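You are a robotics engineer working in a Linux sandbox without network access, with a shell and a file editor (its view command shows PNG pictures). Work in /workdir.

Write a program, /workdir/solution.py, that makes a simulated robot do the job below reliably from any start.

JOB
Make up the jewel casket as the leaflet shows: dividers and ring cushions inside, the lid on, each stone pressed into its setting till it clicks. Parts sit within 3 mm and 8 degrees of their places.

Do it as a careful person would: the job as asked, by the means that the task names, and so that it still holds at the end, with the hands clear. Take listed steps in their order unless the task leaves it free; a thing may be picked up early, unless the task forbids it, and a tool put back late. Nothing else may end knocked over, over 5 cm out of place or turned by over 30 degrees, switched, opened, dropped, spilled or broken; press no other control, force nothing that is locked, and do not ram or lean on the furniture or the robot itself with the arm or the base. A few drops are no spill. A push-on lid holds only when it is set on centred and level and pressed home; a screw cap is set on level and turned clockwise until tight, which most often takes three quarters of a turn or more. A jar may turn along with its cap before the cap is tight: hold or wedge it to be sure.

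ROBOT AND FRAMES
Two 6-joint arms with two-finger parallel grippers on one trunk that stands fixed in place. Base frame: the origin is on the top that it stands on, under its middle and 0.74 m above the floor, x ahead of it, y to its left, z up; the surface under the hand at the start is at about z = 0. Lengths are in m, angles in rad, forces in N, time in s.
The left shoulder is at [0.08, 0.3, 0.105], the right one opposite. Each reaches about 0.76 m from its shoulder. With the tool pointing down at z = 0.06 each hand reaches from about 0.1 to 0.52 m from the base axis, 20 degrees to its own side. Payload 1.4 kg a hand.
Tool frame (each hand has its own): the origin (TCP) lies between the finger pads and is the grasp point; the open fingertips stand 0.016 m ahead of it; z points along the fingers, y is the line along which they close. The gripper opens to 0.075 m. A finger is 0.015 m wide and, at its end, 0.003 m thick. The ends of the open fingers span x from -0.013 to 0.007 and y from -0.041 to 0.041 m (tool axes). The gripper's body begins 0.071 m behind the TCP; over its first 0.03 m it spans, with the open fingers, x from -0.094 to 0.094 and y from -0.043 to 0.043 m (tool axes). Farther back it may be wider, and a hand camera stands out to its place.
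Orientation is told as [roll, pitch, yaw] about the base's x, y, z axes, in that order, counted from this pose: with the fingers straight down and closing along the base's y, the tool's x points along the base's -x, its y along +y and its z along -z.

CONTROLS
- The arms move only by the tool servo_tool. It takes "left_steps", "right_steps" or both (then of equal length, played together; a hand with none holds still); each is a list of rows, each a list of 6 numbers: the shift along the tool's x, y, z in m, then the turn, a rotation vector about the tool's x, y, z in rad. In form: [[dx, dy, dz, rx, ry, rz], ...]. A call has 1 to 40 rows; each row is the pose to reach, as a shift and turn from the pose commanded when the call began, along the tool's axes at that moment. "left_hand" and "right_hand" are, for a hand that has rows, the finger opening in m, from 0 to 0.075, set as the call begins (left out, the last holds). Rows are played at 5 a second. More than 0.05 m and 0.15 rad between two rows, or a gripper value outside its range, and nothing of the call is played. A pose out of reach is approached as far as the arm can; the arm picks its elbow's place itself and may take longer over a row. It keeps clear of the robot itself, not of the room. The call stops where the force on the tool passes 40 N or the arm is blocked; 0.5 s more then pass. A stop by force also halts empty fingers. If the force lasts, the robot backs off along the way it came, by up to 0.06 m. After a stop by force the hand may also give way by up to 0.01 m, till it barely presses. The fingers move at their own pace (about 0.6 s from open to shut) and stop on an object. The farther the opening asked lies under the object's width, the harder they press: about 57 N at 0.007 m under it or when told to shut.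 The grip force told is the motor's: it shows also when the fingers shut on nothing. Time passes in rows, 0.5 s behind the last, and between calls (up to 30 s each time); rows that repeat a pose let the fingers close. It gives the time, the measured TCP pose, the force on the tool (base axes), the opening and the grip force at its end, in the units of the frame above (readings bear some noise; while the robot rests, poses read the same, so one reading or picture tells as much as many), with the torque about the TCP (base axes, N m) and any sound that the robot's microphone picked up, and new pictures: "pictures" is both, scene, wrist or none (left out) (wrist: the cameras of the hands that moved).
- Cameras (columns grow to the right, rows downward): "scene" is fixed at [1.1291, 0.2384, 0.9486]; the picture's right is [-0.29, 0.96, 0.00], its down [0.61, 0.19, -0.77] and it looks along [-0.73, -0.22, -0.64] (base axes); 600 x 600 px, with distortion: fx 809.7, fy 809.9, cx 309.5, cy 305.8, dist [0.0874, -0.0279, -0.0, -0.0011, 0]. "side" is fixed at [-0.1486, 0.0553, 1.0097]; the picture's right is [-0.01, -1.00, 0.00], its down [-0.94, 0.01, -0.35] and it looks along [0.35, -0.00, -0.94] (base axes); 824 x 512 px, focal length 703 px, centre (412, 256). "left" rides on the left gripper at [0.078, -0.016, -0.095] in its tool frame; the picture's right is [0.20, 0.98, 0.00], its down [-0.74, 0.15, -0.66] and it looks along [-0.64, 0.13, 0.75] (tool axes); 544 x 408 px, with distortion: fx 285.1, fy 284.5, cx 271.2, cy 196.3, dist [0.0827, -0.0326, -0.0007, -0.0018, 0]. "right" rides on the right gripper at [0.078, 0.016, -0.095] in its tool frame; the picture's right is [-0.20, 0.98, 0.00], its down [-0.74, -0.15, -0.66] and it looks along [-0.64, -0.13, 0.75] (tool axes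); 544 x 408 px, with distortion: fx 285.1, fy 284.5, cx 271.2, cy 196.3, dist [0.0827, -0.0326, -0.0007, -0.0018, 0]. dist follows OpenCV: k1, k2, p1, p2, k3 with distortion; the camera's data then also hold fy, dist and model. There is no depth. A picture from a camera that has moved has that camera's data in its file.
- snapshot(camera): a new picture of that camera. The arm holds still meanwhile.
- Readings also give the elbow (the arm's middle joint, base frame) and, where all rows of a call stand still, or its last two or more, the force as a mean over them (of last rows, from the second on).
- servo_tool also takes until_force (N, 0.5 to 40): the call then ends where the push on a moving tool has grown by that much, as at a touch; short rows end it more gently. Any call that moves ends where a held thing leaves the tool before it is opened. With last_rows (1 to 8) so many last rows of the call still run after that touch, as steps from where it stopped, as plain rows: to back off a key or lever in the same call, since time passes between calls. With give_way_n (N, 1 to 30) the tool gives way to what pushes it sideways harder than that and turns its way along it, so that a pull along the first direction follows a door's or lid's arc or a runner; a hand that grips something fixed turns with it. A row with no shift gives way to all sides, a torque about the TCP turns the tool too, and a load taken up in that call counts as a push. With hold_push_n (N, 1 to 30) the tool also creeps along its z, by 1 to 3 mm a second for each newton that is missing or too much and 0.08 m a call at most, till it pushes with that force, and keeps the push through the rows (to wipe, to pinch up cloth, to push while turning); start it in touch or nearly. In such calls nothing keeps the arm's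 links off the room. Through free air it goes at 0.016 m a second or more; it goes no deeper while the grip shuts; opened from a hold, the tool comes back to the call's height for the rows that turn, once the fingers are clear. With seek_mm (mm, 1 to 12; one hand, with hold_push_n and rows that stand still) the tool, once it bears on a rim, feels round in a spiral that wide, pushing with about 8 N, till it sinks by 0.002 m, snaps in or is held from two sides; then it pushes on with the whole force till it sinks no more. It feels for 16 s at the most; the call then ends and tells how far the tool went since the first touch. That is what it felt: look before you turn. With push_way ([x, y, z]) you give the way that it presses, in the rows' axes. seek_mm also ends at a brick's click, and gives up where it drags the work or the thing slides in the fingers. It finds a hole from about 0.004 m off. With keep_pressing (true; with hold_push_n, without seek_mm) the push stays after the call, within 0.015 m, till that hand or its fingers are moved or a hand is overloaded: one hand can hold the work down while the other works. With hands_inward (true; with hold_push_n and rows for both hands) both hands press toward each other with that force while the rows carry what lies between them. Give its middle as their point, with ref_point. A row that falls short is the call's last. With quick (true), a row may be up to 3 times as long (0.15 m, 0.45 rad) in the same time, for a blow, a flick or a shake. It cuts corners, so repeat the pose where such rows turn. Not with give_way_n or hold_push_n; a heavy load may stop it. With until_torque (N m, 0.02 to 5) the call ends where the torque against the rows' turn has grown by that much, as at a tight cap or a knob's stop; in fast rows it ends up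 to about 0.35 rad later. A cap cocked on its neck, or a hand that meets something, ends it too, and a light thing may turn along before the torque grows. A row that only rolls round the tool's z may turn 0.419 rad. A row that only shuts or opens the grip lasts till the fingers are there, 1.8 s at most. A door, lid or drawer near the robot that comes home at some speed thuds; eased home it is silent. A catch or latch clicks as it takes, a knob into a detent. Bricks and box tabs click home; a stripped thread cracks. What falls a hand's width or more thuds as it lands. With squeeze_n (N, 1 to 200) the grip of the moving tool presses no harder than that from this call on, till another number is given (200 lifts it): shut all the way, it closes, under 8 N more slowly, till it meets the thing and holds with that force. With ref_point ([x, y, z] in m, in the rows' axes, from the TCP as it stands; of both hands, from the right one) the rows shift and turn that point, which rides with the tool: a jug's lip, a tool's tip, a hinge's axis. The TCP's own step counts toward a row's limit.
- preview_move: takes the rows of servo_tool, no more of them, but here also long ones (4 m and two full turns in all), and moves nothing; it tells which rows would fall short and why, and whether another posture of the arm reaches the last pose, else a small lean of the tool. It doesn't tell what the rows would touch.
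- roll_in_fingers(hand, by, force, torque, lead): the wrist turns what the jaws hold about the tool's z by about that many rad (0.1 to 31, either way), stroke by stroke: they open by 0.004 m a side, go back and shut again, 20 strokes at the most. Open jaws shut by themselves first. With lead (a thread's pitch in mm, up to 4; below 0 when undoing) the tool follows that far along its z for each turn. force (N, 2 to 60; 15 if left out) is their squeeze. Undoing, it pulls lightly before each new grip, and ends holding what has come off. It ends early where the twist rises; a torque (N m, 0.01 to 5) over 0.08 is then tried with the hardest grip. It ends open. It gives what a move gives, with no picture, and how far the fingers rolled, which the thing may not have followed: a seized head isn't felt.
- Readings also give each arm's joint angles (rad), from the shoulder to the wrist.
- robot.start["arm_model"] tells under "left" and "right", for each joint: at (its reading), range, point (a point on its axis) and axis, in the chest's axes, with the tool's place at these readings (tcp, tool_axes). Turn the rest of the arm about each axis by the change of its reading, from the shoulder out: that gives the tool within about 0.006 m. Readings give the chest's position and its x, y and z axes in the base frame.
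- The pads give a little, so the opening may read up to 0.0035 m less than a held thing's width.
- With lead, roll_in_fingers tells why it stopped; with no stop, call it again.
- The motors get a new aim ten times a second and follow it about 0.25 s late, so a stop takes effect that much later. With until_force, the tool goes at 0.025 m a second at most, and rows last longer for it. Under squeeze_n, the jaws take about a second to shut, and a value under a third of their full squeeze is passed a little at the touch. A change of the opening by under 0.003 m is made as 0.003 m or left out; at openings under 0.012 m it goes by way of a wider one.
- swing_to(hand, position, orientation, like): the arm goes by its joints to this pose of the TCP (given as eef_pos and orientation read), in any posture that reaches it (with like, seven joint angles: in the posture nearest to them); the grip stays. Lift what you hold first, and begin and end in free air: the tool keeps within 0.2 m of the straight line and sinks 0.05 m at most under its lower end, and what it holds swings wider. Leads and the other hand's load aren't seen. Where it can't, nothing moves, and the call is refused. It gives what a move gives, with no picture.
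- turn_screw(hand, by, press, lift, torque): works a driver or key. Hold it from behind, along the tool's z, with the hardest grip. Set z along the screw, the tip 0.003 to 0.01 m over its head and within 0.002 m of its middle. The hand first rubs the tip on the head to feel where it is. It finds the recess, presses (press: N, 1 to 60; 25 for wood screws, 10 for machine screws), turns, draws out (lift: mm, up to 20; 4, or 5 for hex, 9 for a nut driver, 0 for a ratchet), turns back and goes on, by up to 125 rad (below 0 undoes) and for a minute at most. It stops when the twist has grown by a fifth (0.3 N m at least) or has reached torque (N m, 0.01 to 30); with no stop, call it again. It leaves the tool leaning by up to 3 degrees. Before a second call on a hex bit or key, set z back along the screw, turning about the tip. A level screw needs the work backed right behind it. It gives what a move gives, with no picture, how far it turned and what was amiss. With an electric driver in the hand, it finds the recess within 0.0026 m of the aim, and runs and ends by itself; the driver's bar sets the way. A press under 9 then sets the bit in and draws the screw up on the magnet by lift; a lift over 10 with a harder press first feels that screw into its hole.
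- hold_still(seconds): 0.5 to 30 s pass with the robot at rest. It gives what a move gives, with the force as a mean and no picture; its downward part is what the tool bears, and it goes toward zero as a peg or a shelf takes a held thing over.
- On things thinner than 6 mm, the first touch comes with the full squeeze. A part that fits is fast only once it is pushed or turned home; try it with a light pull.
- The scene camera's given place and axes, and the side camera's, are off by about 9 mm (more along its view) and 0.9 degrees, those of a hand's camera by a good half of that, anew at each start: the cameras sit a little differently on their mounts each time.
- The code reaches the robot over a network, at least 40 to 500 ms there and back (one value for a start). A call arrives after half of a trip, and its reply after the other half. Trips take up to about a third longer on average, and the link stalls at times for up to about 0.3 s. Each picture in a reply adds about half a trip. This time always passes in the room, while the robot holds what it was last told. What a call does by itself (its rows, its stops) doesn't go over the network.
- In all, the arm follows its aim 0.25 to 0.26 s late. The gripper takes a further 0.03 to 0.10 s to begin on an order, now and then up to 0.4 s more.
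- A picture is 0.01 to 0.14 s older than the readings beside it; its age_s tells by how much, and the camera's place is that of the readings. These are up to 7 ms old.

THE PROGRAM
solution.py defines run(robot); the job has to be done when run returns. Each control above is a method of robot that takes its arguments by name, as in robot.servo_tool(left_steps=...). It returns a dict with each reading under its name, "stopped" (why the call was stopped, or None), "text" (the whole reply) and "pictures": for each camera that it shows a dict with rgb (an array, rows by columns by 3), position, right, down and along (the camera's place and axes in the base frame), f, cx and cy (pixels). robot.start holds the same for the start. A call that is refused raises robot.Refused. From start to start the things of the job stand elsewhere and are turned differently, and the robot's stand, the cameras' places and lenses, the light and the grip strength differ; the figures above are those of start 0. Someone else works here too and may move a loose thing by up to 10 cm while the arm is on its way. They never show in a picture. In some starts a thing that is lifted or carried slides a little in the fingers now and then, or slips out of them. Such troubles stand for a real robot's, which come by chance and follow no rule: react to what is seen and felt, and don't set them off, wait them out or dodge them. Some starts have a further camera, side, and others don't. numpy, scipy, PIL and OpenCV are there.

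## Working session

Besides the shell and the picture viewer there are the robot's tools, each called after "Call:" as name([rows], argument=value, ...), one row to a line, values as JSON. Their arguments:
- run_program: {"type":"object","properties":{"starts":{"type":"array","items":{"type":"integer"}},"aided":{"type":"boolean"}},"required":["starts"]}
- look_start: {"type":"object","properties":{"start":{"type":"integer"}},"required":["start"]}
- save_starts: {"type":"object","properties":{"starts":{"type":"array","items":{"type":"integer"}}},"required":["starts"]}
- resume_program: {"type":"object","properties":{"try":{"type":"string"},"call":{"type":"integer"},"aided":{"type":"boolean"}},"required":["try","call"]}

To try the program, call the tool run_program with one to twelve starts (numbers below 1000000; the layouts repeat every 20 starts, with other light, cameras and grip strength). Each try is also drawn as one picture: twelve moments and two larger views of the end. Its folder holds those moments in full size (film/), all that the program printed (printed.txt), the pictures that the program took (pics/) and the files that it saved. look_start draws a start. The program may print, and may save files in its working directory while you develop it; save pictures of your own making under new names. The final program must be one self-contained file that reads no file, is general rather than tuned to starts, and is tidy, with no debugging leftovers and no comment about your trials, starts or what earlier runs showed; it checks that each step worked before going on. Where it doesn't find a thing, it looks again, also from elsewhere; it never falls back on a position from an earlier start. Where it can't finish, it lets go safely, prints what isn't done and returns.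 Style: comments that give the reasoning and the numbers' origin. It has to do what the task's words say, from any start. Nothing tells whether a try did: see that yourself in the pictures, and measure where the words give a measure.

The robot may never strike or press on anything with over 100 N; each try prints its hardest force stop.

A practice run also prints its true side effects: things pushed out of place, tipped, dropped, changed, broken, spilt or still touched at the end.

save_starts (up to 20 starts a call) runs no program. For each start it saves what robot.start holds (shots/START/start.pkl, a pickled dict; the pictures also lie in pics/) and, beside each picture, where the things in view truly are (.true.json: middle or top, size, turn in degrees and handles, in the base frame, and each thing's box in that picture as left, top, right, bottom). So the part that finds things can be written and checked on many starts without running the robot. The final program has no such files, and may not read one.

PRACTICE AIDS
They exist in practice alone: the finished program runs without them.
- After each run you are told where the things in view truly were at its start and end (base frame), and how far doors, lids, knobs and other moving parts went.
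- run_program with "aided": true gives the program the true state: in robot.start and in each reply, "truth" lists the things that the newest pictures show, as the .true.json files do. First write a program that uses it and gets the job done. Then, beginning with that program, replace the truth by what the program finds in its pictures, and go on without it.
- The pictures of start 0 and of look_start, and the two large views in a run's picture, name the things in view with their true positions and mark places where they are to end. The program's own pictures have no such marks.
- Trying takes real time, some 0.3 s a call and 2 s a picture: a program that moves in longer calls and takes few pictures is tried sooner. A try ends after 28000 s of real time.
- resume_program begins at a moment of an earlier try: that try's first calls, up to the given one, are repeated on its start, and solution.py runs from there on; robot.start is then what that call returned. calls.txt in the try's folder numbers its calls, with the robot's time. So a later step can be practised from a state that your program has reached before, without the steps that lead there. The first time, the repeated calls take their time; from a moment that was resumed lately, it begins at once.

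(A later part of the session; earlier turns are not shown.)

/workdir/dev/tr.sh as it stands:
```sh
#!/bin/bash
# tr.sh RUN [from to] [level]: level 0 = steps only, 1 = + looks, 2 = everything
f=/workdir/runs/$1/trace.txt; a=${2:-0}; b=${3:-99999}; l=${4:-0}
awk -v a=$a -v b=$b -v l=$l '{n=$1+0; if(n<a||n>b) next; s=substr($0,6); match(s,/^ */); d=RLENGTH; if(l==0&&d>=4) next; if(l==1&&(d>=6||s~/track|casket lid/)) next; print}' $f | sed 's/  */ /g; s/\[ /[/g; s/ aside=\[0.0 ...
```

Call:
run_program(starts=[0,1,2,3,4,5], aided=true)

```text
start 0: the program ran to its end; ended at 1285 s after 1000 calls; force stops 0; side effects: none; picture: runs/013_start0/film.png
truly, at the start (base frame, m): long divider middle [0.18, 0.202, 0.023], turned -90.0 degrees; short divider middle [0.275, 0.137, 0.023], turned 0.0 degrees; short divider middle [0.275, 0.192, 0.023], turned 0.0 degrees; ring cushion middle [0.319, 0.34, 0.01], turned 5.0 degrees; ring cushion middle [0.373, 0.263, 0.022], turned 162.0 degrees; casket lid middle [0.317, -0.148, 0.027], turned 165.0 degrees; round turquoise stone middle [0.171, -0.193, 0.019], turned -165.0 degrees; round turquoise stone middle [0.12, 0.004, 0.007], turned -2.0 degrees; round turquoise stone middle [0.334, 0.015, 0.019], turned -134.0 degrees; round turquoise stone middle [0.39, -0.327, 0.007], turned 124.0 degrees; oval carnelian stone middle [0.116, -0.094, 0.007], turned 39.0 degrees; oval carnelian stone middle [0.164, -0.317, 0.007], turned 158.0 degrees; square lapis stone middle [0.252, -0.278, 0.019], turned -131.0 degrees; square lapis stone middle [0.357, -0.276, 0.019], turned -128.0 degrees; round amethyst stone middle [0.431, -0.275, 0.008], turned -115.0 degrees; casket leaflet middle [0.511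, 0.033, 0.133], turned -90.0 degrees
truly, at the end (base frame, m): long divider middle [0.265, 0.002, 0.027], turned -90.0 degrees; short divider middle [0.265, -0.02, 0.027], turned -179.0 degrees; short divider middle [0.264, 0.024, 0.027], turned 0.0 degrees; ring cushion middle [0.244, 0.002, 0.026], turned -92.0 degrees; ring cushion middle [0.285, 0.002, 0.026], turned -90.0 degrees; casket lid middle [0.265, 0.002, 0.055], turned 90.0 degrees; round turquoise stone middle [0.294, 0.052, 0.056], turned 29.0 degrees; round turquoise stone middle [0.236, -0.048, 0.056], turned -138.0 degrees; round turquoise stone middle [0.294, -0.048, 0.056], turned 61.0 degrees; round turquoise stone middle [0.236, 0.052, 0.056], turned 33.0 degrees; oval carnelian stone middle [0.295, 0.002, 0.056], turned -90.0 degrees; oval carnelian stone middle [0.164, -0.317, 0.007], turned 158.0 degrees; square lapis stone middle [0.252, -0.278, 0.019], turned -131.0 degrees; square lapis stone middle [0.357, -0.276, 0.019], turned -128.0 degrees; round amethyst stone middle [0.431, -0.275, 0.008], turned -115.0 degrees; casket body middle [0.265, 0.002, 0.029], turned -90.0 degrees
547 turquoise: it is no longer where it was
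816 carnelian: the right arm cannot reach that far
847 carnelian: no sure grip was found
877 carnelian: no sure grip was found
907 carnelian: no sure grip was found
937 carnelian: no sure grip was found
967 carnelian: no sure grip was found
997 carnelian: no sure grip was found
997 Stopped, because the carnelian could not be fitted. Not fitted: 1 x carnelian, 2 x lapis, 1 x amethyst.
calls 1001 pics 130 cpu 76

start 1: the program ran to its end; ended at 1411 s after 1228 calls; force stops 0; side effects: none; picture: runs/013_start1/film.png
truly, at the start (base frame, m): long divider middle [0.23, 0.102, 0.023], turned -90.0 degrees; short divider middle [0.325, 0.037, 0.023], turned 0.0 degrees; short divider middle [0.325, 0.092, 0.023], turned 0.0 degrees; ring cushion middle [0.248, 0.209, 0.022], turned 103.0 degrees; ring cushion middle [0.299, 0.134, 0.022], turned -121.0 degrees; casket lid middle [0.377, -0.273, 0.027], turned -90.0 degrees; round turquoise stone middle [0.247, -0.084, 0.019], turned -97.0 degrees; round turquoise stone middle [0.24, -0.032, 0.019], turned 163.0 degrees; round turquoise stone middle [0.246, -0.38, 0.019], turned -165.0 degrees; round turquoise stone middle [0.295, -0.283, 0.019], turned 122.0 degrees; oval carnelian stone middle [0.163, -0.336, 0.007], turned -80.0 degrees; oval carnelian stone middle [0.209, -0.396, 0.019], turned -52.0 degrees; square lapis stone middle [0.298, -0.193, 0.019], turned -177.0 degrees; square lapis stone middle [0.404, -0.365, 0.019], turned 179.0 degrees; round amethyst stone middle [0.299, -0.237, 0.019], turned 136.0 degrees; casket leaflet middle [0.572, -0.146, 0.133], turned -93.0 degrees
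truly, at the end (base frame, m): long divider middle [0.314, -0.098, 0.027], turned -90.0 degrees; short divider middle [0.314, -0.12, 0.027], turned 180.0 degrees; short divider middle [0.314, -0.076, 0.027], turned 0.0 degrees; ring cushion middle [0.334, -0.099, 0.026], turned 90.0 degrees; ring cushion middle [0.294, -0.099, 0.026], turned 90.0 degrees; casket lid middle [0.315, -0.099, 0.055], turned -90.0 degrees; round turquoise stone middle [0.344, -0.049, 0.056], turned 36.0 degrees; round turquoise stone middle [0.286, -0.049, 0.056], turned -62.0 degrees; round turquoise stone middle [0.286, -0.149, 0.056], turned -69.0 degrees; round turquoise stone middle [0.344, -0.149, 0.056], turned 35.0 degrees; oval carnelian stone middle [0.285, -0.099, 0.056], turned 91.0 degrees; oval carnelian stone middle [0.345, -0.099, 0.056], turned 89.0 degrees; square lapis stone middle [0.315, -0.135, 0.056], turned 0.0 degrees; square lapis stone middle [0.315, -0.063, 0.056], turned 0.0 degrees; round amethyst stone middle [0.315, -0.099, 0.074], turned -132.0 degrees; casket body middle [0.315, -0.099, 0.029], turned -90.0 degrees
443 lid: it slipped out of the fingers
549 turquoise: the left arm was stopped in row 3 (left hand): the arm was blocked; the commanded pose is now the measured one
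576 turquoise: the left arm was stopped in row 3 (left hand): the arm was blocked; the commanded pose is now the measured one
706 turquoise: it does not click
785 turquoise: it does not click
calls 1229 pics 128 cpu 71

start 2: the program ran to its end; ended at 1389 s after 1065 calls; force stops 0; side effects: none; picture: runs/013_start2/film.png
truly, at the start (base frame, m): long divider middle [0.23, 0.202, 0.023], turned -90.0 degrees; short divider middle [0.325, 0.137, 0.023], turned 0.0 degrees; short divider middle [0.325, 0.192, 0.023], turned 0.0 degrees; ring cushion middle [0.45, 0.314, 0.018], turned 87.0 degrees; ring cushion middle [0.266, 0.325, 0.018], turned 162.0 degrees; casket lid middle [0.377, -0.173, 0.027], turned -90.0 degrees; round turquoise stone middle [0.193, -0.241, 0.019], turned -16.0 degrees; round turquoise stone middle [0.146, -0.176, 0.007], turned -80.0 degrees; round turquoise stone middle [0.342, 0.094, 0.019], turned 124.0 degrees; round turquoise stone middle [0.388, -0.069, 0.019], turned -176.0 degrees; oval carnelian stone middle [0.22, -0.049, 0.019], turned 149.0 degrees; oval carnelian stone middle [0.25, -0.335, 0.007], turned 60.0 degrees; square lapis stone middle [0.308, -0.147, 0.019], turned 89.0 degrees; square lapis stone middle [0.405, -0.283, 0.019], turned -161.0 degrees; round amethyst stone middle [0.49, -0.281, 0.007], turned 177.0 degrees; casket body middle [0.315, 0.002, 0.029], turned -90.0 degrees
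truly, at the end (base frame, m): long divider middle [0.315, 0.002, 0.027], turned -90.0 degrees; short divider middle [0.315, -0.02, 0.027], turned 0.0 degrees; short divider middle [0.315, 0.024, 0.027], turned 0.0 degrees; ring cushion middle [0.295, 0.001, 0.026], turned 90.0 degrees; ring cushion middle [0.335, 0.002, 0.026], turned 90.0 degrees; casket lid middle [0.315, 0.001, 0.055], turned -90.0 degrees; round turquoise stone middle [0.286, 0.051, 0.056], turned 72.0 degrees; round turquoise stone middle [0.344, 0.051, 0.056], turned -40.0 degrees; round turquoise stone middle [0.344, -0.049, 0.056], turned -58.0 degrees; round turquoise stone middle [0.286, -0.049, 0.056], turned -86.0 degrees; oval carnelian stone middle [0.285, 0.001, 0.056], turned -92.0 degrees; oval carnelian stone middle [0.345, 0.001, 0.056], turned -91.0 degrees; square lapis stone middle [0.315, -0.035, 0.056], turned 180.0 degrees; square lapis stone middle [0.315, 0.037, 0.056], turned -90.0 degrees; round amethyst stone middle [0.315, 0.001, 0.074], turned -59.0 degrees; casket body middle [0.315, 0.002, 0.029], turned -90.0 degrees
486 lid: it slipped out of the fingers
calls 1066 pics 126 cpu 72

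start 3: the program ran to its end; ended at 1172 s after 780 calls; force stops 0; side effects: none; picture: runs/013_start3/film.png
truly, at the start (base frame, m): long divider middle [0.23, 0.152, 0.023], turned -90.0 degrees; short divider middle [0.325, 0.087, 0.023], turned 0.0 degrees; short divider middle [0.325, 0.142, 0.023], turned 0.0 degrees; ring cushion middle [0.439, 0.223, 0.022], turned -42.0 degrees; ring cushion middle [0.271, 0.278, 0.016], turned -174.0 degrees; casket lid middle [0.377, -0.223, 0.027], turned -90.0 degrees; round turquoise stone middle [0.206, -0.039, 0.019], turned 0.0 degrees; round turquoise stone middle [0.227, 0.02, 0.019], turned -95.0 degrees; round turquoise stone middle [0.389, 0.008, 0.019], turned 5.0 degrees; round turquoise stone middle [0.234, -0.357, 0.019], turned -155.0 degrees; oval carnelian stone middle [0.157, -0.253, 0.007], turned 166.0 degrees; oval carnelian stone middle [0.314, -0.336, 0.019], turned 61.0 degrees; square lapis stone middle [0.346, -0.322, 0.019], turned 99.0 degrees; square lapis stone middle [0.388, -0.074, 0.019], turned 119.0 degrees; round amethyst stone middle [0.413, -0.334, 0.019], turned -156.0 degrees; casket body middle [0.315, -0.048, 0.029], turned -90.0 degrees
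truly, at the end (base frame, m): long divider middle [0.276, -0.302, 0.038], turned -131.0 degrees; short divider middle [0.29, -0.286, 0.037], turned -41.0 degrees; short divider middle [0.261, -0.318, 0.044], turned 139.0 degrees; ring cushion middle [0.261, -0.289, 0.033], turned -131.0 degrees; ring cushion middle [0.291, -0.316, 0.05], turned -138.0 degrees; casket lid middle [0.377, -0.223, 0.027], turned -90.0 degrees; round turquoise stone middle [0.206, -0.039, 0.019], turned 0.0 degrees; round turquoise stone middle [0.227, 0.02, 0.019], turned -95.0 degrees; round turquoise stone middle [0.389, 0.008, 0.019], turned 5.0 degrees; round turquoise stone middle [0.235, -0.358, 0.019], turned -154.0 degrees; oval carnelian stone middle [0.157, -0.253, 0.007], turned 166.0 degrees; oval carnelian stone middle [0.314, -0.336, 0.019], turned 61.0 degrees; square lapis stone middle [0.346, -0.322, 0.019], turned 99.0 degrees; square lapis stone middle [0.388, -0.074, 0.019], turned 119.0 degrees; round amethyst stone middle [0.413, -0.334, 0.019], turned -156.0 degrees; casket body middle [0.276, -0.302, 0.04], turned -131.0 degrees
113 long divider: it does not clear the rim
344 cushion: it is no longer where it was
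467 cushion: its top is 11 mm off
509 cushion: no sure grip was found
548 cushion: the fingers closed on nothing
589 cushion: no sure grip was found
632 cushion: no sure grip was found
729 cushion: the fingers came down on something
776 cushion: it is no longer where it was
776 Stopped, because the cushion could not be fitted. Not fitted: 1 x cushion, 1 x lid, 4 x turquoise, 2 x carnelian, 2 x lapis, 1 x amethyst.
calls 781 pics 103 cpu 76

start 4: the program ran to its end; ended at 1556 s after 1291 calls; force stops 0; side effects: none; picture: runs/013_start4/film.png
truly, at the start (base frame, m): long divider middle [0.23, 0.202, 0.023], turned -90.0 degrees; short divider middle [0.325, 0.137, 0.023], turned 0.0 degrees; short divider middle [0.325, 0.192, 0.023], turned 0.0 degrees; ring cushion middle [0.395, 0.253, 0.022], turned 27.0 degrees; ring cushion middle [0.176, 0.27, 0.018], turned -106.0 degrees; casket lid middle [0.377, -0.173, 0.027], turned -90.0 degrees; round turquoise stone middle [0.146, -0.203, 0.007], turned -80.0 degrees; round turquoise stone middle [0.234, -0.025, 0.019], turned 53.0 degrees; round turquoise stone middle [0.266, -0.132, 0.019], turned -113.0 degrees; round turquoise stone middle [0.259, -0.324, 0.007], turned 69.0 degrees; oval carnelian stone middle [0.2, 0.053, 0.019], turned 51.0 degrees; oval carnelian stone middle [0.396, -0.327, 0.007], turned -69.0 degrees; square lapis stone middle [0.301, -0.324, 0.007], turned 124.0 degrees; square lapis stone middle [0.348, -0.337, 0.007], turned 5.0 degrees; round amethyst stone middle [0.445, -0.315, 0.007], turned -147.0 degrees; casket body middle [0.315, 0.002, 0.029], turned -90.0 degrees
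truly, at the end (base frame, m): long divider middle [0.314, 0.001, 0.027], turned -90.0 degrees; short divider middle [0.314, 0.023, 0.027], turned 0.0 degrees; ring cushion middle [0.294, 0.001, 0.026], turned 90.0 degrees; ring cushion middle [0.334, 0.001, 0.026], turned 89.0 degrees; casket lid middle [0.314, 0.001, 0.055], turned -90.0 degrees; round turquoise stone middle [0.343, 0.051, 0.056], turned 115.0 degrees; round turquoise stone middle [0.343, -0.049, 0.056], turned -171.0 degrees; round turquoise stone middle [0.285, -0.049, 0.056], turned 52.0 degrees; round turquoise stone middle [0.285, 0.051, 0.056], turned 159.0 degrees; oval carnelian stone middle [0.344, 0.001, 0.056], turned -91.0 degrees; oval carnelian stone middle [0.284, 0.001, 0.056], turned -91.0 degrees; square lapis stone middle [0.314, -0.035, 0.056], turned -90.0 degrees; square lapis stone middle [0.335, -0.278, 0.019], turned 99.0 degrees; round amethyst stone middle [0.445, -0.315, 0.007], turned -147.0 degrees; casket body middle [0.314, 0.001, 0.029], turned -90.0 degrees; casket board middle [0.315, 0.002, 0.011], turned -90.0 degrees
940 lapis: it is no longer where it was
1042 lapis: it does not click
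1120 lapis: it does not click
1146 lapis: it is no longer where it was
1162 lapis: it is no longer where it was
1226 lapis: it is no longer where it was
1243 lapis: it is no longer where it was
1265 lapis: it is no longer where it was
1287 lapis: it is no longer where it was
1287 Stopped, because the lapis could not be fitted. Not fitted: 1 x lapis, 1 x amethyst.
calls 1292 pics 152 cpu 98

start 5: the program ran to its end; ended at 962 s after 838 calls; force stops 0; side effects: none; picture: runs/013_start5/film.png
truly, at the start (base frame, m): long divider middle [0.18, 0.102, 0.023], turned -90.0 degrees; short divider middle [0.275, 0.037, 0.023], turned 0.0 degrees; short divider middle [0.275, 0.092, 0.023], turned 0.0 degrees; ring cushion middle [0.384, 0.226, 0.018], turned -50.0 degrees; ring cushion middle [0.222, 0.201, 0.022], turned -115.0 degrees; casket lid middle [0.384, -0.433, 0.023], turned 16.0 degrees; round turquoise stone middle [0.144, 0.02, 0.019], turned -163.0 degrees; round turquoise stone middle [0.126, -0.355, 0.007], turned 74.0 degrees; round turquoise stone middle [0.258, -0.323, 0.019], turned 68.0 degrees; round turquoise stone middle [0.187, -0.422, 0.007], turned -169.0 degrees; oval carnelian stone middle [0.126, -0.133, 0.007], turned 105.0 degrees; oval carnelian stone middle [0.245, -0.39, 0.019], turned -122.0 degrees; square lapis stone middle [0.338, -0.073, 0.019], turned -174.0 degrees; square lapis stone middle [0.213, -0.378, 0.019], turned -83.0 degrees; round amethyst stone middle [0.156, -0.424, 0.007], turned -47.0 degrees; casket leaflet middle [0.523, -0.064, 0.133], turned -90.0 degrees
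truly, at the end (base frame, m): long divider middle [0.264, -0.098, 0.027], turned -90.0 degrees; short divider middle [0.265, -0.12, 0.027], turned 0.0 degrees; ring cushion middle [0.284, -0.099, 0.026], turned -90.0 degrees; ring cushion middle [0.245, -0.099, 0.026], turned 90.0 degrees; casket lid middle [0.265, -0.098, 0.055], turned 90.0 degrees; round turquoise stone middle [0.293, -0.149, 0.056], turned -73.0 degrees; round turquoise stone middle [0.126, -0.355, 0.007], turned 74.0 degrees; round turquoise stone middle [0.235, -0.148, 0.056], turned 158.0 degrees; round turquoise stone middle [0.294, -0.049, 0.056], turned -81.0 degrees; oval carnelian stone middle [0.126, -0.133, 0.007], turned 105.0 degrees; oval carnelian stone middle [0.245, -0.39, 0.019], turned -122.0 degrees; square lapis stone middle [0.338, -0.073, 0.019], turned -174.0 degrees; square lapis stone middle [0.213, -0.378, 0.019], turned -83.0 degrees; round amethyst stone middle [0.156, -0.424, 0.007], turned -47.0 degrees; casket body middle [0.265, -0.098, 0.029], turned -90.0 degrees; casket board middle [0.265, -0.098, 0.011], turned -90.0 degrees
599 turquoise: the right arm cannot reach that far
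613 turquoise: the right arm cannot reach that far
619 turquoise: the right arm cannot reach that far
641 turquoise: the right arm cannot reach that far
673 turquoise: no sure grip was found
734 turquoise: the fingers came down on something
762 turquoise: the right arm cannot reach that far
781 turquoise: the right arm cannot reach that far
799 turquoise: the right arm cannot reach that far
820 turquoise: the right arm cannot reach that far
826 turquoise: the right arm cannot reach that far
834 turquoise: the right arm cannot reach that far
834 Stopped, because the turquoise could not be fitted. Not fitted: 1 x turquoise, 2 x carnelian, 2 x lapis, 1 x amethyst.
calls 839 pics 120 cpu 73
```

```bash
cd /workdir; dev/tr.sh 013_start3 60 130 2 | grep -v "gap want\|track\|mount" | cut -c1-150 | head -70
```

```text
 67 new kind=long divider at=[-84.7 199.9 22.9]
 67 take kind=long divider at=[-84.7 199.9 22.9]
 67 pick l d[-49.1 -12.4 94.6] r[3.6 6.2 113.6] at[-134 200 159] est[-84.7 199.9 22.9] y-90 t0 true[-85 200 23] y-90 t0 score=3.78 lean=6 gap=19.0
 71 casket lid=False n=30 share=0.97 at=[-0.4 -0.4 -0.1 0.0 -0.0 -0.6]
 71 pick l d[0.3 -12.8 18.9] r[-11.6 -10.8 89.4] at[-84 199 83] est[-84.5 199.9 22.9] y-90 t0 true[-85 200 23] y-90 t0 score=3.78 lean=6 gap=19.0
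 76 locate kind=long divider tilt=0.1 n=175 share=0.87 q=0.83
 76 pick l d[0.5 0.8 1.4] r[0.2 -0.3 -0.2] at[-84 213 66] est[-85.0 199.8 22.9] y-90 t0 true[-85 200 23] y-90 t0 score=3.9 lean=6 gap=19.0
 78 lower l d[-0.3 -0.1 8.8] r[-0.0 0.2 -0.1] F[-2.9 0.8 -0.4] sunk=2.1
 79 lower l d[-0.5 0.1 6.5] r[0.0 0.3 -0.2] F[-0.7 -0.5 -0.7] sunk=2.3
 80 lower l d[0.2 -0.7 3.5] r[-0.1 -0.0 0.1] F[2.6 -1.2 0.9] sunk=3.0
 81 lower l d[-0.5 0.2 1.4] r[-0.1 0.1 0.2] F[0.4 0.1 0.7] sunk=2.1
 82 lower l d[-0.1 -0.1 0.6] r[-0.1 0.1 0.1] F[-0.2 -0.6 0.1] sunk=0.8
 83 lower l d[-0.1 -0.1 -0.3] r[0.2 0.1 -0.1] F[-1.5 1.9 -0.5] sunk=0.9
 85 closed l d[-0.3 0.1 -0.4] r[0.1 0.1 -0.0] at[-85 212 34] gap=2.2 width=3.0
 87 in hand n=36 share=0.75 q=0.69
 87 hold est[-85.3 200.4 22.8] y-90 t0 true[-85 200 23] y-90 t0 slid=[-1.0 -0.0 -0.0 -0.0 -0.2 -0.0] gap=2.2
 88 put l d[-86.0 201.0 12.9] r[0.2 0.1 0.0] at[-86 213 51] seat=0
 93 casket lid=False n=275 share=0.69 at=[0.1 1.0 0.7 0.1 0.0 -0.2]
 93 in hand n=48 share=1.0 q=0.97
 93 hold est[0.8 0.5 81.7] y-90 t1 true[0 -1 82] y-90 t0 slid=[-0.7 -0.2 -0.5 0.0 -0.0 -0.1] gap=2.2
 96 casket lid=False n=287 share=0.68 at=[0.1 1.1 0.9 0.2 0.0 -0.1]
 96 in hand n=49 share=1.0 q=0.97
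 96 hold est[1.0 1.0 70.4] y-90 t0 true[1 0 70] y-90 t0 slid=[-0.7 -0.2 -0.6 0.0 -0.1 -0.1] gap=2.2
 97 lower l d[-0.6 -0.4 12.6] r[0.1 -0.5 -0.2] F[1.8 -2.0 0.7] sunk=1.4
 98 lower l d[-1.6 -0.9 11.2] r[-0.2 0.1 -0.2] F[0.5 -0.6 1.8] sunk=1.4
 99 lower l d[-0.1 0.5 10.1] r[-0.1 0.0 0.1] F[-0.2 1.0 -0.6] sunk=1.1
 100 lower l d[-0.2 0.1 8.7] r[-0.2 0.0 0.0] F[0.7 -1.1 -0.1] sunk=1.4
 101 lower l d[0.3 -0.4 8.3] r[-0.3 -0.1 0.0] F[-0.5 0.0 0.5] sunk=0.4
 102 lower l d[0.4 -0.2 8.3] r[-0.2 -0.2 0.0] F[0.3 0.4 0.0] sunk=-0.1
 103 lower l d[-0.3 0.8 5.2] r[0.3 0.4 0.1] F[2.2 -3.4 0.6] sunk=3.1
 104 lower l d[0.4 -0.1 4.2] r[0.3 0.0 0.1] F[-1.0 -0.2 0.0] sunk=1.0
 105 lower l d[-0.1 0.3 -0.2] r[0.0 -0.0 0.1] F[0.6 -1.1 0.6] sunk=4.4
 106 wall l d[0.1 -1.1 1.5] r[0.2 0.0 -0.4] F[-1.3 2.6 -2.1]
 107 wall l d[0.1 1.1 -1.9] r[-0.0 0.1 -0.0] F[0.8 -2.0 0.5]
 108 wall l d[0.1 1.6 0.3] r[-0.4 -0.0 -0.1] F[0.5 -3.2 0.5]
 109 wall l d[-0.0 1.7 0.3] r[-0.4 -0.1 -0.1] F[0.0 -0.3 0.3]
 110 lower l d[1.1 -0.5 4.8] r[-0.7 -0.1 0.3] F[-1.4 1.1 -0.3] sunk=-1.4
 111 lower l d[-0.6 1.7 4.3] r[0.7 0.3 0.2] F[-2.1 4.2 -1.8] sunk=-0.9
 112 lower l d[-0.6 1.4 3.4] r[0.5 0.2 -0.1] F[0.6 -0.3 3.1] sunk=-0.0
 113 lower l d[-0.7 1.6 3.8] r[0.3 -0.1 -0.1] F[0.9 -0.4 3.0] sunk=-0.3
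 113 ** long divider: it does not clear the rim
 115 put l d[-0.6 3.5 79.4] r[-1.0 -0.7 -0.1] at[-1 16 119] seat=0
 119 casket lid=False n=260 share=0.66 at=[0.1 1.3 0.7 0.1 0.1 -0.1]
 119 in hand n=48 share=0.98 q=0.95
 119 hold est[0.5 1.2 81.8] y-90 t1 true[0 0 82] y-90 t1 slid=[-0.7 -0.2 -0.6 0.0 -0.0 -0.1] gap=2.2
 122 casket lid=False n=268 share=0.64 at=[0.2 1.2 0.9 0.2 0.1 -0.1]
 122 in hand n=48 share=0.98 q=0.95
 122 hold est[0.3 1.2 69.9] y-90 t0 true[0 0 70] y-90 t0 slid=[-0.7 -0.1 -0.5 0.0 0.0 -0.1] gap=2.2
 123 lower l d[-0.5 -0.4 11.7] r[-0.0 -0.4 -0.1] F[2.0 -4.5 0.6] sunk=1.7
 124 lower l d[-1.0 -0.8 9.8] r[-0.2 -0.3 -0.1] F[0.8 -1.3 0.0] sunk=1.9
 125 lower l d[-0.5 -0.5 10.3] r[-0.2 -0.1 -0.1] F[-0.2 -0.6 1.0] sunk=-0.4
 126 lower l d[-0.1 -0.1 9.7] r[-0.1 0.1 0.1] F[0.7 -0.6 0.2] sunk=0.1
 127 lower l d[-0.4 0.7 6.7] r[0.3 0.3 0.2] F[-0.5 -1.2 -1.0] sunk=3.0
 128 lower l d[0.5 0.2 3.5] r[-0.0 0.1 -0.0] F[-0.2 -1.4 1.3] sunk=3.3
 129 lower l d[0.7 0.8 1.6] r[-0.0 0.1 0.0] F[2.6 -3.3 0.0] sunk=1.9
 130 lower l d[0.5 0.2 0.1] r[0.0 0.1 -0.1] F[0.7 -0.4 -1.0] sunk=1.5
```

```bash
cd /workdir && dev/tr.sh 013_start3 325 470 1
```

```text
 325 lost kind=lapis at=[72.0 -26.6 19.0]
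 336 touch r d[-0.3 -0.0 -1.1] r[-0.1 0.1 -0.2] at[9 -23 52] across=0.87
 338 top excess=-1.1
 338 ** short divider: fitted
 338 take kind=cushion at=[142.2 283.0 9.8]
 338 pick l d[-249.5 163.8 104.9] r[-0.0 -0.3 34.5] at[-107 447 160] est[142.2 283.0 9.8] y0 t0 true[124 271 22] y-42 t0 score=0.63 lean=0 gap=52.00000000000001
 344 lost kind=cushion at=[142.2 283.0 9.8]
 344 new kind=cushion at=[123.5 271.5 21.8]
 344 ** cushion: it is no longer where it was
 349 take kind=cushion at=[123.5 271.5 21.8]
 349 pick l d[20.4 7.3 47.3] r[-14.2 0.9 -10.1] at[144 280 115] est[123.5 271.5 21.8] y0 t0 true[124 271 22] y-42 t0 score=3.81 lean=6 gap=55.0
 353 locate kind=cushion planes=[35] up=5 tilted=16 tilt=0
 353 pick l d[0.9 0.7 16.6] r[8.6 -19.1 -47.4] at[124 271 84] est[123.1 270.6 21.9] y138 t0 true[124 271 22] y-42 t0 score=3.74 lean=0 gap=55.0
 358 mount side=left share=0.92 at=[75.8 -18.7 -89.1]
 358 locate kind=cushion planes=[35, 36] up=20 tilted=32 tilt=0
 358 pick l d[-0.7 -1.2 1.5] r[-0.1 0.3 0.0] at[122 269 69] est[123.1 270.4 21.9] y138 t0 true[124 271 22] y-42 t0 score=3.85 lean=0 gap=55.0
 366 closed l d[-0.2 0.6 -0.6] r[0.0 -0.1 -0.1] at[123 271 37] gap=33.8 width=39.0
 368 in hand planes=26 cost=65
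 368 hold est[122.7 271.3 21.4] y138 t0 true[123 271 22] y-42 t0 slid=[-1.5 -0.0 1.7 -3.8 -3.5 -3.7] gap=33.8
 369 put l d[142.9 272.1 -0.8] r[0.3 0.4 48.2] at[122 272 54] seat=0
 374 in hand planes=24 cost=88
 374 hold est[-21.3 -0.1 84.2] y90 t0 true[-22 0 85] y-90 t0 slid=[-2.2 -0.2 3.1 -6.6 -4.4 0.1] gap=33.8
 377 in hand planes=24 cost=63
 377 hold est[-21.4 0.0 68.9] y90 t1 true[-22 0 70] y-90 t1 slid=[-1.4 0.1 1.8 -3.4 1.2 -5.2] gap=33.8
 391 in l d[-0.2 0.3 11.0] r[0.2 0.1 0.2] at[-21 0 53]
 410 touch l d[-0.0 -0.1 -2.3] r[0.1 -0.0 -0.1] at[-21 0 49] across=1.0
 412 top excess=-2.3
 412 ** cushion: fitted
 412 take kind=cushion at=[-50.4 334.5 9.8]
 412 pick l d[28.5 -333.0 21.5] r[-4.9 4.6 -90.1] at[-22 0 77] est[-50.4 334.5 9.8] y0 t0 true[-44 327 16] y-175 t25 score=3.7 lean=6 gap=55.0
 417 locate kind=cushion planes=[36] up=37 tilted=44 tilt=0
 417 pick l d[-6.5 6.6 5.3] r[-14.2 0.3 -14.4] at[-51 335 70] est[-44.1 326.6 19.6] y5 t0 true[-44 327 16] y-175 t25 score=3.78 lean=6 gap=55.0
 422 mount side=left share=0.91 at=[75.8 -18.7 -89.1]
 422 locate kind=cushion planes=[36, 36] up=69 tilted=72 tilt=0
 422 pick l d[0.6 -1.5 -0.2] r[0.1 0.1 -1.6] at[-44 327 65] est[-44.0 327.4 19.9] y6 t0 true[-44 327 16] y-175 t25 score=3.82 lean=6 gap=55.0
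 430 closed l d[-0.2 0.4 0.1] r[-0.1 0.2 -0.2] at[-44 329 36] gap=33.8 width=39.0
 432 in hand planes=24 cost=92
 432 hold est[-44.1 327.2 19.5] y6 t0 true[-44 327 16] y-174 t25 slid=[-2.9 0.0 2.4 -2.1 4.4 -0.7] gap=33.8
 433 put l d[-62.5 328.6 -2.4] r[-0.3 0.3 -84.0] at[-44 329 53] seat=1
 438 new kind=amethyst at=[-10.7 -19.4 19.0]
 438 in hand planes=23 cost=90
 438 hold est[20.3 1.1 86.8] y90 t0 true[22 1 83] y-90 t25 slid=[-2.9 0.1 1.6 -1.6 5.7 0.9] gap=33.8
 441 in hand planes=17 cost=65
 441 hold est[20.5 0.4 67.0] y90 t1 true[22 1 63] y-90 t25 slid=[-1.7 -0.3 2.7 -8.8 -2.7 -8.6] gap=33.8
 453 in l d[-0.3 0.3 12.0] r[-0.1 -0.1 0.2] at[18 0 55]
 465 touch l d[0.0 0.1 11.0] r[0.1 0.3 0.0] at[18 0 63] across=1.0
 467 top excess=11.0
 467 ** cushion: its top is 11 mm off
 470 take kind=cushion at=[19.7 0.1 26.6]
 470 pick r d[-119.8 -350.8 92.5] r[-7.2 7.3 -34.4] at[-102 -353 165] est[19.7 0.1 26.6] y90 t0 true[20 -1 34] y-93 t35 score=-0.3 lean=12 gap=55.0
```

```bash
cd /workdir && dev/tr.sh 013_start3 470 780 0 | grep -v "^ *[0-9]* pick" | cut -c1-170
```

```text
 470 take kind=cushion at=[19.7 0.1 26.6]
 509 ** cushion: no sure grip was found
 512 take kind=cushion at=[21.8 -1.5 39.3]
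 548 closed l d[-5.8 12.2 4.8] r[2.2 1.2 -0.2] at[14 15 59] gap=0.0 width=39.0
 548 ** cushion: the fingers closed on nothing
 553 take kind=cushion at=[18.2 -0.2 39.3]
 589 ** cushion: no sure grip was found
 592 take kind=cushion at=[20.6 -1.2 32.6]
 632 ** cushion: no sure grip was found
 635 take kind=cushion at=[17.5 -0.8 39.2]
 658 closed r d[0.2 0.8 -2.0] r[0.1 -0.1 0.1] at[18 -1 49] gap=46.4 width=39.0
 660 hold est[17.2 -0.8 33.7] y89 t0 true[20 -1 33] y-93 t31 slid=[-3.8 -0.0 -1.8 3.2 7.4 5.8] gap=46.4
 661 set down r d[58.0 138.3 24.6] r[-0.1 0.2 38.7] at[18 -2 61] tilt=0 on_mat=True
 666 hold est[-39.9 -141.6 54.2] y50 t1 true[-37 -145 53] y-132 t41 slid=[-3.8 0.1 -0.7 10.3 -3.3 6.6] gap=46.4
 666 set down r d[20.0 78.4 32.4] r[-0.3 -0.6 -60.3] at[-40 -142 69] tilt=0 on_mat=True
 671 hold est[-61.7 -218.5 53.7] y110 t1 true[-58 -217 52] y-73 t42 slid=[-3.7 -0.2 -0.5 7.2 7.9 3.5] gap=46.4
 671 set down r d[-21.7 -78.5 31.8] r[0.6 -0.5 59.9] at[-62 -219 69] tilt=0 on_mat=True
 676 hold est[-39.3 -139.7 55.7] y50 t1 true[-36 -143 53] y-133 t43 slid=[-3.6 0.2 -0.8 14.3 4.1 12.1] gap=46.4
 690 take kind=cushion at=[-64.5 -123.5 21.8]
 729 ** cushion: the fingers came down on something
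 732 take kind=cushion at=[-68.5 -111.9 38.1]
 750 closed r d[-1.3 -0.0 -0.5] r[0.0 0.5 -0.1] at[-68 -116 55] gap=46.1 width=39.0
 752 hold est[-70.0 -112.3 40.1] y58 t41 true[-71 -111 32] y-125 t5 slid=[0.9 0.6 1.2 -7.8 -15.4 2.2] gap=46.1
 753 set down r d[-2.3 117.1 30.3] r[30.8 26.2 7.8] at[-67 -119 66] tilt=0 on_mat=True
 758 hold est[-60.6 -239.5 52.3] y50 t0 true[-59 -242 44] y-132 t38 slid=[2.7 0.0 1.2 19.7 -18.6 2.9] gap=45.7
 772 take kind=cushion at=[-41.9 -256.0 21.8]
 776 ** cushion: it is no longer where it was
 776 ** Stopped, because the cushion could not be fitted. Not fitted: 1 x cushion, 1 x lid, 4 x turquoise, 2 x carnelian, 2 x lapis, 1 x amethyst.
```

View /workdir/runs/013_start3/film.png

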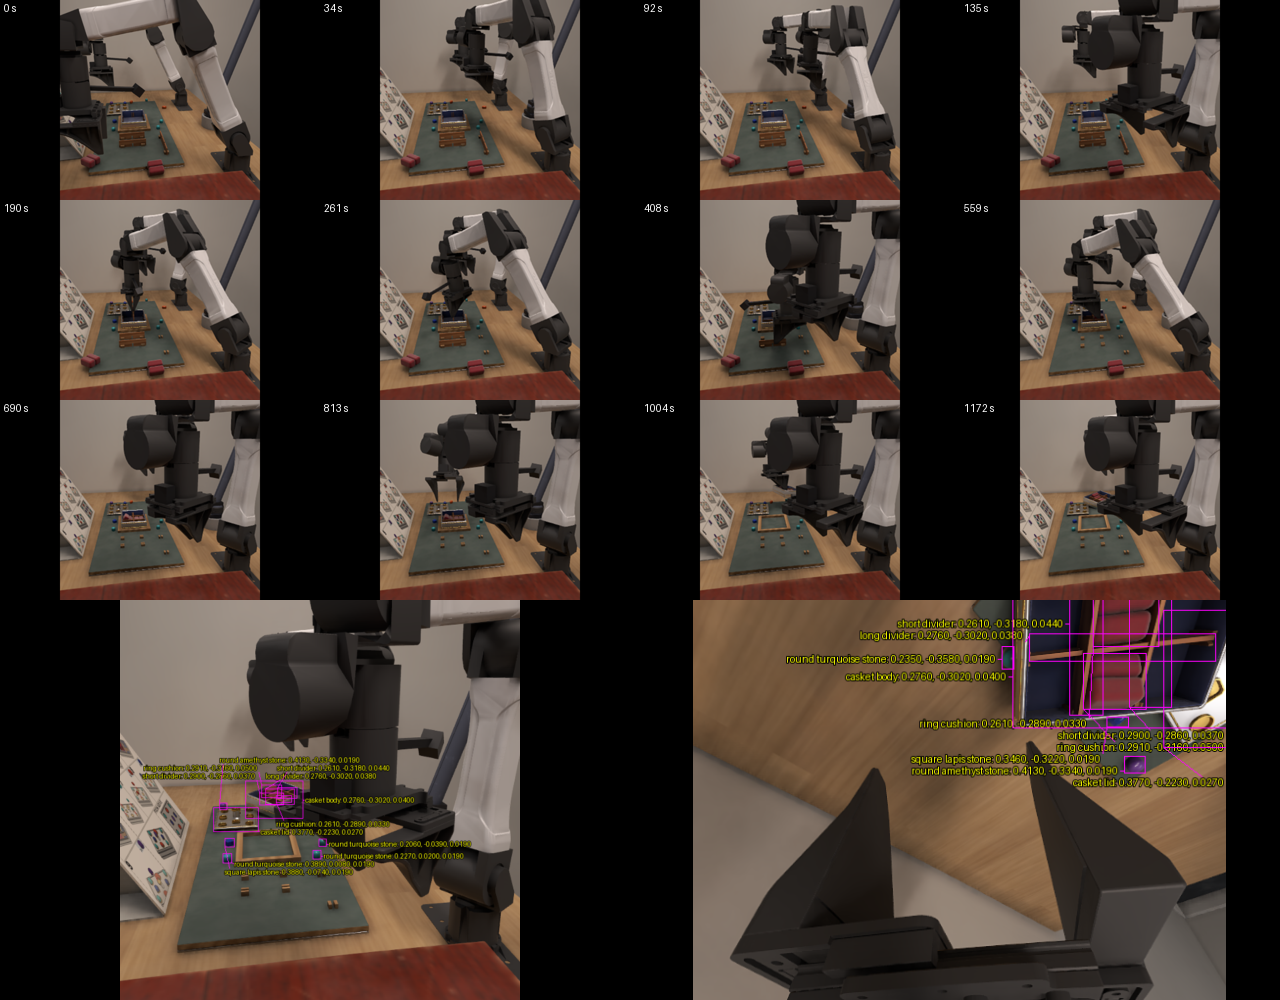

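```bash
cd /workdir && dev/tr.sh 013_start1 415 470 1 | cut -c1-175; echo; dev/tr.sh 013_start2 465 510 0 | cut -c1-175
```

```text
 418 touch l d[-0.2 0.6 -2.4] r[0.1 0.1 -0.0] at[16 0 50] across=1.0
 420 top excess=-2.4
 420 ** cushion: fitted
 420 take kind=lid at=[62.4 -175.0 26.9]
 420 pick r d[-158.7 -124.5 87.8] r[-0.2 0.2 -3.7] at[-96 -299 162] est[62.4 -175.0 26.9] y90 t0 true[62 -175 27] y-90 t0 score=3.99 lean=0 gap=37.00000000000001
 427 new kind=lapis at=[-16.8 -97.2 19.0]
 427 pick r d[2.4 -0.4 13.8] r[17.2 -10.6 0.0] at[65 -176 88] est[62.1 -175.4 27.0] y90 t0 true[62 -175 27] y-90 t0 score=3.96 lean=0 gap=37.00000000000001
 432 mount side=right share=0.82 at=[74.1 15.9 -86.2]
 432 locate kind=lid tilt=0.2 n=644 share=0.87 q=0.68
 432 pick r d[0.2 -0.1 0.5] r[0.2 0.3 -0.1] at[62 -175 74] est[61.9 -175.3 26.9] y90 t0 true[62 -175 27] y-90 t0 score=4.0 lean=0 gap=37.00000000000001
 440 closed r d[0.6 0.1 -0.5] r[-0.0 0.0 -0.0] at[63 -175 43] gap=19.6 width=21.0
 442 in hand n=304 share=0.81 q=0.61
 442 hold est[62.0 -175.5 26.9] y90 t0 true[62 -175 27] y-90 t0 slid=[0.3 -0.1 -0.1 -0.2 -0.2 -0.1] gap=19.6
 443 !! stopped=stopped in row 4 (right hand): the held thing left the tool; the commanded pose is now the measured one heard=None
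 443 ** lid: it slipped out of the fingers
 448 take kind=lid at=[62.2 -175.4 26.9]
 448 pick r d[-0.6 0.3 38.8] r[0.3 0.6 29.9] at[62 -175 113] est[62.2 -175.4 26.9] y90 t0 true[62 -175 27] y-90 t0 score=3.94 lean=0 gap=37.00000000000001
 452 mount side=right share=0.91 at=[74.0 15.9 -86.2]
 452 pick r d[-7.2 33.0 13.8] r[-19.2 -4.3 -6.1] at[54 -141 88] est[61.0 -174.4 27.0] y91 t0 true[61 -175 27] y-89 t0 score=3.96 lean=0 gap=37.00000000000001
 457 mount side=right share=0.83 at=[74.0 15.8 -86.2]
 457 locate kind=lid tilt=0.3 n=628 share=0.87 q=0.64
 457 pick r d[1.5 -0.3 1.2] r[-0.1 -0.2 0.1] at[62 -175 75] est[60.9 -174.5 27.0] y91 t0 true[61 -175 27] y-89 t0 score=4.0 lean=0 gap=37.00000000000001
 466 closed r d[-0.2 -0.0 -0.4] r[0.1 -0.0 0.2] at[61 -175 44] gap=19.6 width=21.0
 468 in hand n=286 share=0.75 q=0.53
 468 hold est[60.8 -174.5 26.3] y91 t0 true[61 -175 27] y-89 t0 slid=[-0.3 -0.1 -0.7 -0.0 -0.7 0.2] gap=19.6
 469 put r d[58.3 -174.7 -16.5] r[-1.0 0.7 0.9] at[58 -174 55] seat=0

 469 pick r d[4.2 -0.1 15.1] r[19.7 -5.8 -29.7] at[66 -175 89] est[61.9 -174.8 26.7] y90 t0 true[62 -175 27] y-90 t0 score=3.92 lean=0 gap=37.00000000000001
 474 pick r d[-0.1 1.4 2.2] r[0.1 0.3 0.4] at[62 -174 76] est[61.7 -175.2 26.5] y90 t0 true[62 -175 27] y-90 t0 score=4.0 lean=0 gap=37.00000000000001
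 482 closed r d[-0.3 -0.8 -1.3] r[-0.1 -0.1 0.0] at[61 -176 42] gap=19.8 width=21.0
 484 hold est[61.8 -175.9 25.7] y90 t0 true[62 -175 27] y-90 t0 slid=[-1.3 -0.0 -0.6 -0.3 -0.3 -0.2] gap=19.8
 485 put r d[61.3 -175.1 -15.7] r[-0.0 0.8 0.3] at[61 -177 55] seat=0
 486 !! stopped=stopped in row 3 (right hand): the held thing left the tool; the commanded pose is now the measured one heard=None
 486 ** lid: it slipped out of the fingers
 490 take kind=lid at=[61.0 -174.3 26.9]
 490 pick r d[-0.1 -2.3 47.6] r[0.2 -0.2 -30.2] at[61 -177 122] est[61.0 -174.3 26.9] y90 t0 true[62 -175 27] y-90 t0 score=3.94 lean=0 gap=37.00000000000001
 494 pick r d[1.7 -1.7 14.2] r[0.1 -20.2 -0.2] at[62 -176 88] est[60.0 -174.6 27.2] y90 t0 true[60 -175 27] y-90 t0 score=3.96 lean=0 gap=37.00000000000001
 499 pick r d[0.5 0.2 2.7] r[-0.1 0.2 -0.1] at[60 -174 77] est[60.0 -174.5 26.9] y90 t0 true[60 -175 27] y-90 t0 score=4.0 lean=0 gap=37.00000000000001
 507 closed r d[-0.1 -0.1 -0.9] r[0.1 0.1 0.3] at[60 -175 43] gap=19.8 width=21.0
 509 hold est[60.4 -174.9 26.9] y90 t0 true[60 -175 27] y-90 t0 slid=[0.2 -0.0 -0.1 0.4 -0.1 0.5] gap=19.8
 510 put r d[60.4 -175.2 -15.5] r[-0.6 0.2 -0.1] at[60 -175 56] seat=0
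```

```bash
cd /workdir && dev/tr.sh 013_start1 535 800 0 | cut -c1-170 | grep -v " pick "
```

```text
 535 hold est[30.6 -48.1 66.2] y90 t1 true[31 -49 65] y147 t27 slid=[0.7 -0.5 0.5 1.5 3.9 0.4] gap=12.6
 549 !! stopped=stopped in row 3 (left hand): the arm was blocked; the commanded pose is now the measured one heard=None
 549 ** turquoise: the left arm was stopped in row 3 (left hand): the arm was blocked; the commanded pose is now the measured one
 551 put l d[-0.7 3.2 29.3] r[-0.1 -0.0 0.2] at[31 -43 99] seat=0
 556 hold est[31.1 -51.5 86.3] y90 t0 true[31 -52 85] y146 t25 slid=[0.9 -0.3 0.0 1.0 4.4 0.2] gap=12.6
 559 hold est[25.8 -47.2 67.0] y90 t1 true[26 -48 66] y146 t24 slid=[0.5 -0.3 0.4 1.0 3.3 0.3] gap=12.6
 576 !! stopped=stopped in row 3 (left hand): the arm was blocked; the commanded pose is now the measured one heard=None
 576 ** turquoise: the left arm was stopped in row 3 (left hand): the arm was blocked; the commanded pose is now the measured one
 578 set down l d[26.0 -326.9 70.8] r[-0.2 -0.1 80.0] at[30 -48 103] tilt=0 on_mat=True
 583 hold est[1.9 279.6 51.0] y10 t1 true[1 280 49] y63 t21 slid=[1.4 -0.2 0.4 0.1 6.1 0.0] gap=12.2
 597 take kind=turquoise at=[-2.9 281.3 19.0]
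 621 closed l d[-0.4 -0.5 -0.7] r[-0.1 0.2 -0.1] at[-4 280 31] gap=12.6 width=14.0
 623 hold est[-4.2 279.9 19.2] y-2 t0 true[-3 282 19] y61 t0 slid=[1.1 0.0 0.5 -0.5 0.8 0.0] gap=12.6
 624 put l d[-34.3 230.5 -19.2] r[-1.3 0.6 -167.4] at[-5 280 49] seat=2
 630 hold est[27.9 50.1 85.5] y165 t1 true[27 49 86] y-131 t1 slid=[-0.0 -0.1 1.0 0.5 -4.3 0.0] gap=12.2
 633 hold est[27.9 49.8 67.8] y165 t1 true[27 49 68] y-131 t1 slid=[0.0 0.1 0.7 0.1 -5.4 0.0] gap=12.2
 706 ** turquoise: it does not click
 708 put l d[0.0 -0.3 32.3] r[-0.0 -0.2 0.0] at[28 50 100] seat=2
 713 hold est[28.6 50.5 87.8] y165 t0 true[28 49 90] y-127 t10 slid=[0.1 0.1 -0.5 0.2 -0.6 0.0] gap=12.6
 716 hold est[28.6 50.0 68.1] y165 t1 true[28 49 70] y-127 t10 slid=[-0.2 -0.0 -0.3 0.4 -1.0 0.0] gap=12.6
 785 ** turquoise: it does not click
 787 set down l d[29.8 -234.2 71.5] r[-0.7 -0.3 5.0] at[30 46 103] tilt=0 on_mat=True
 792 hold est[-0.9 280.6 52.0] y160 t1 true[-1 280 57] y-131 t11 slid=[-0.8 0.2 -2.0 -0.5 1.8 0.0] gap=12.6
```

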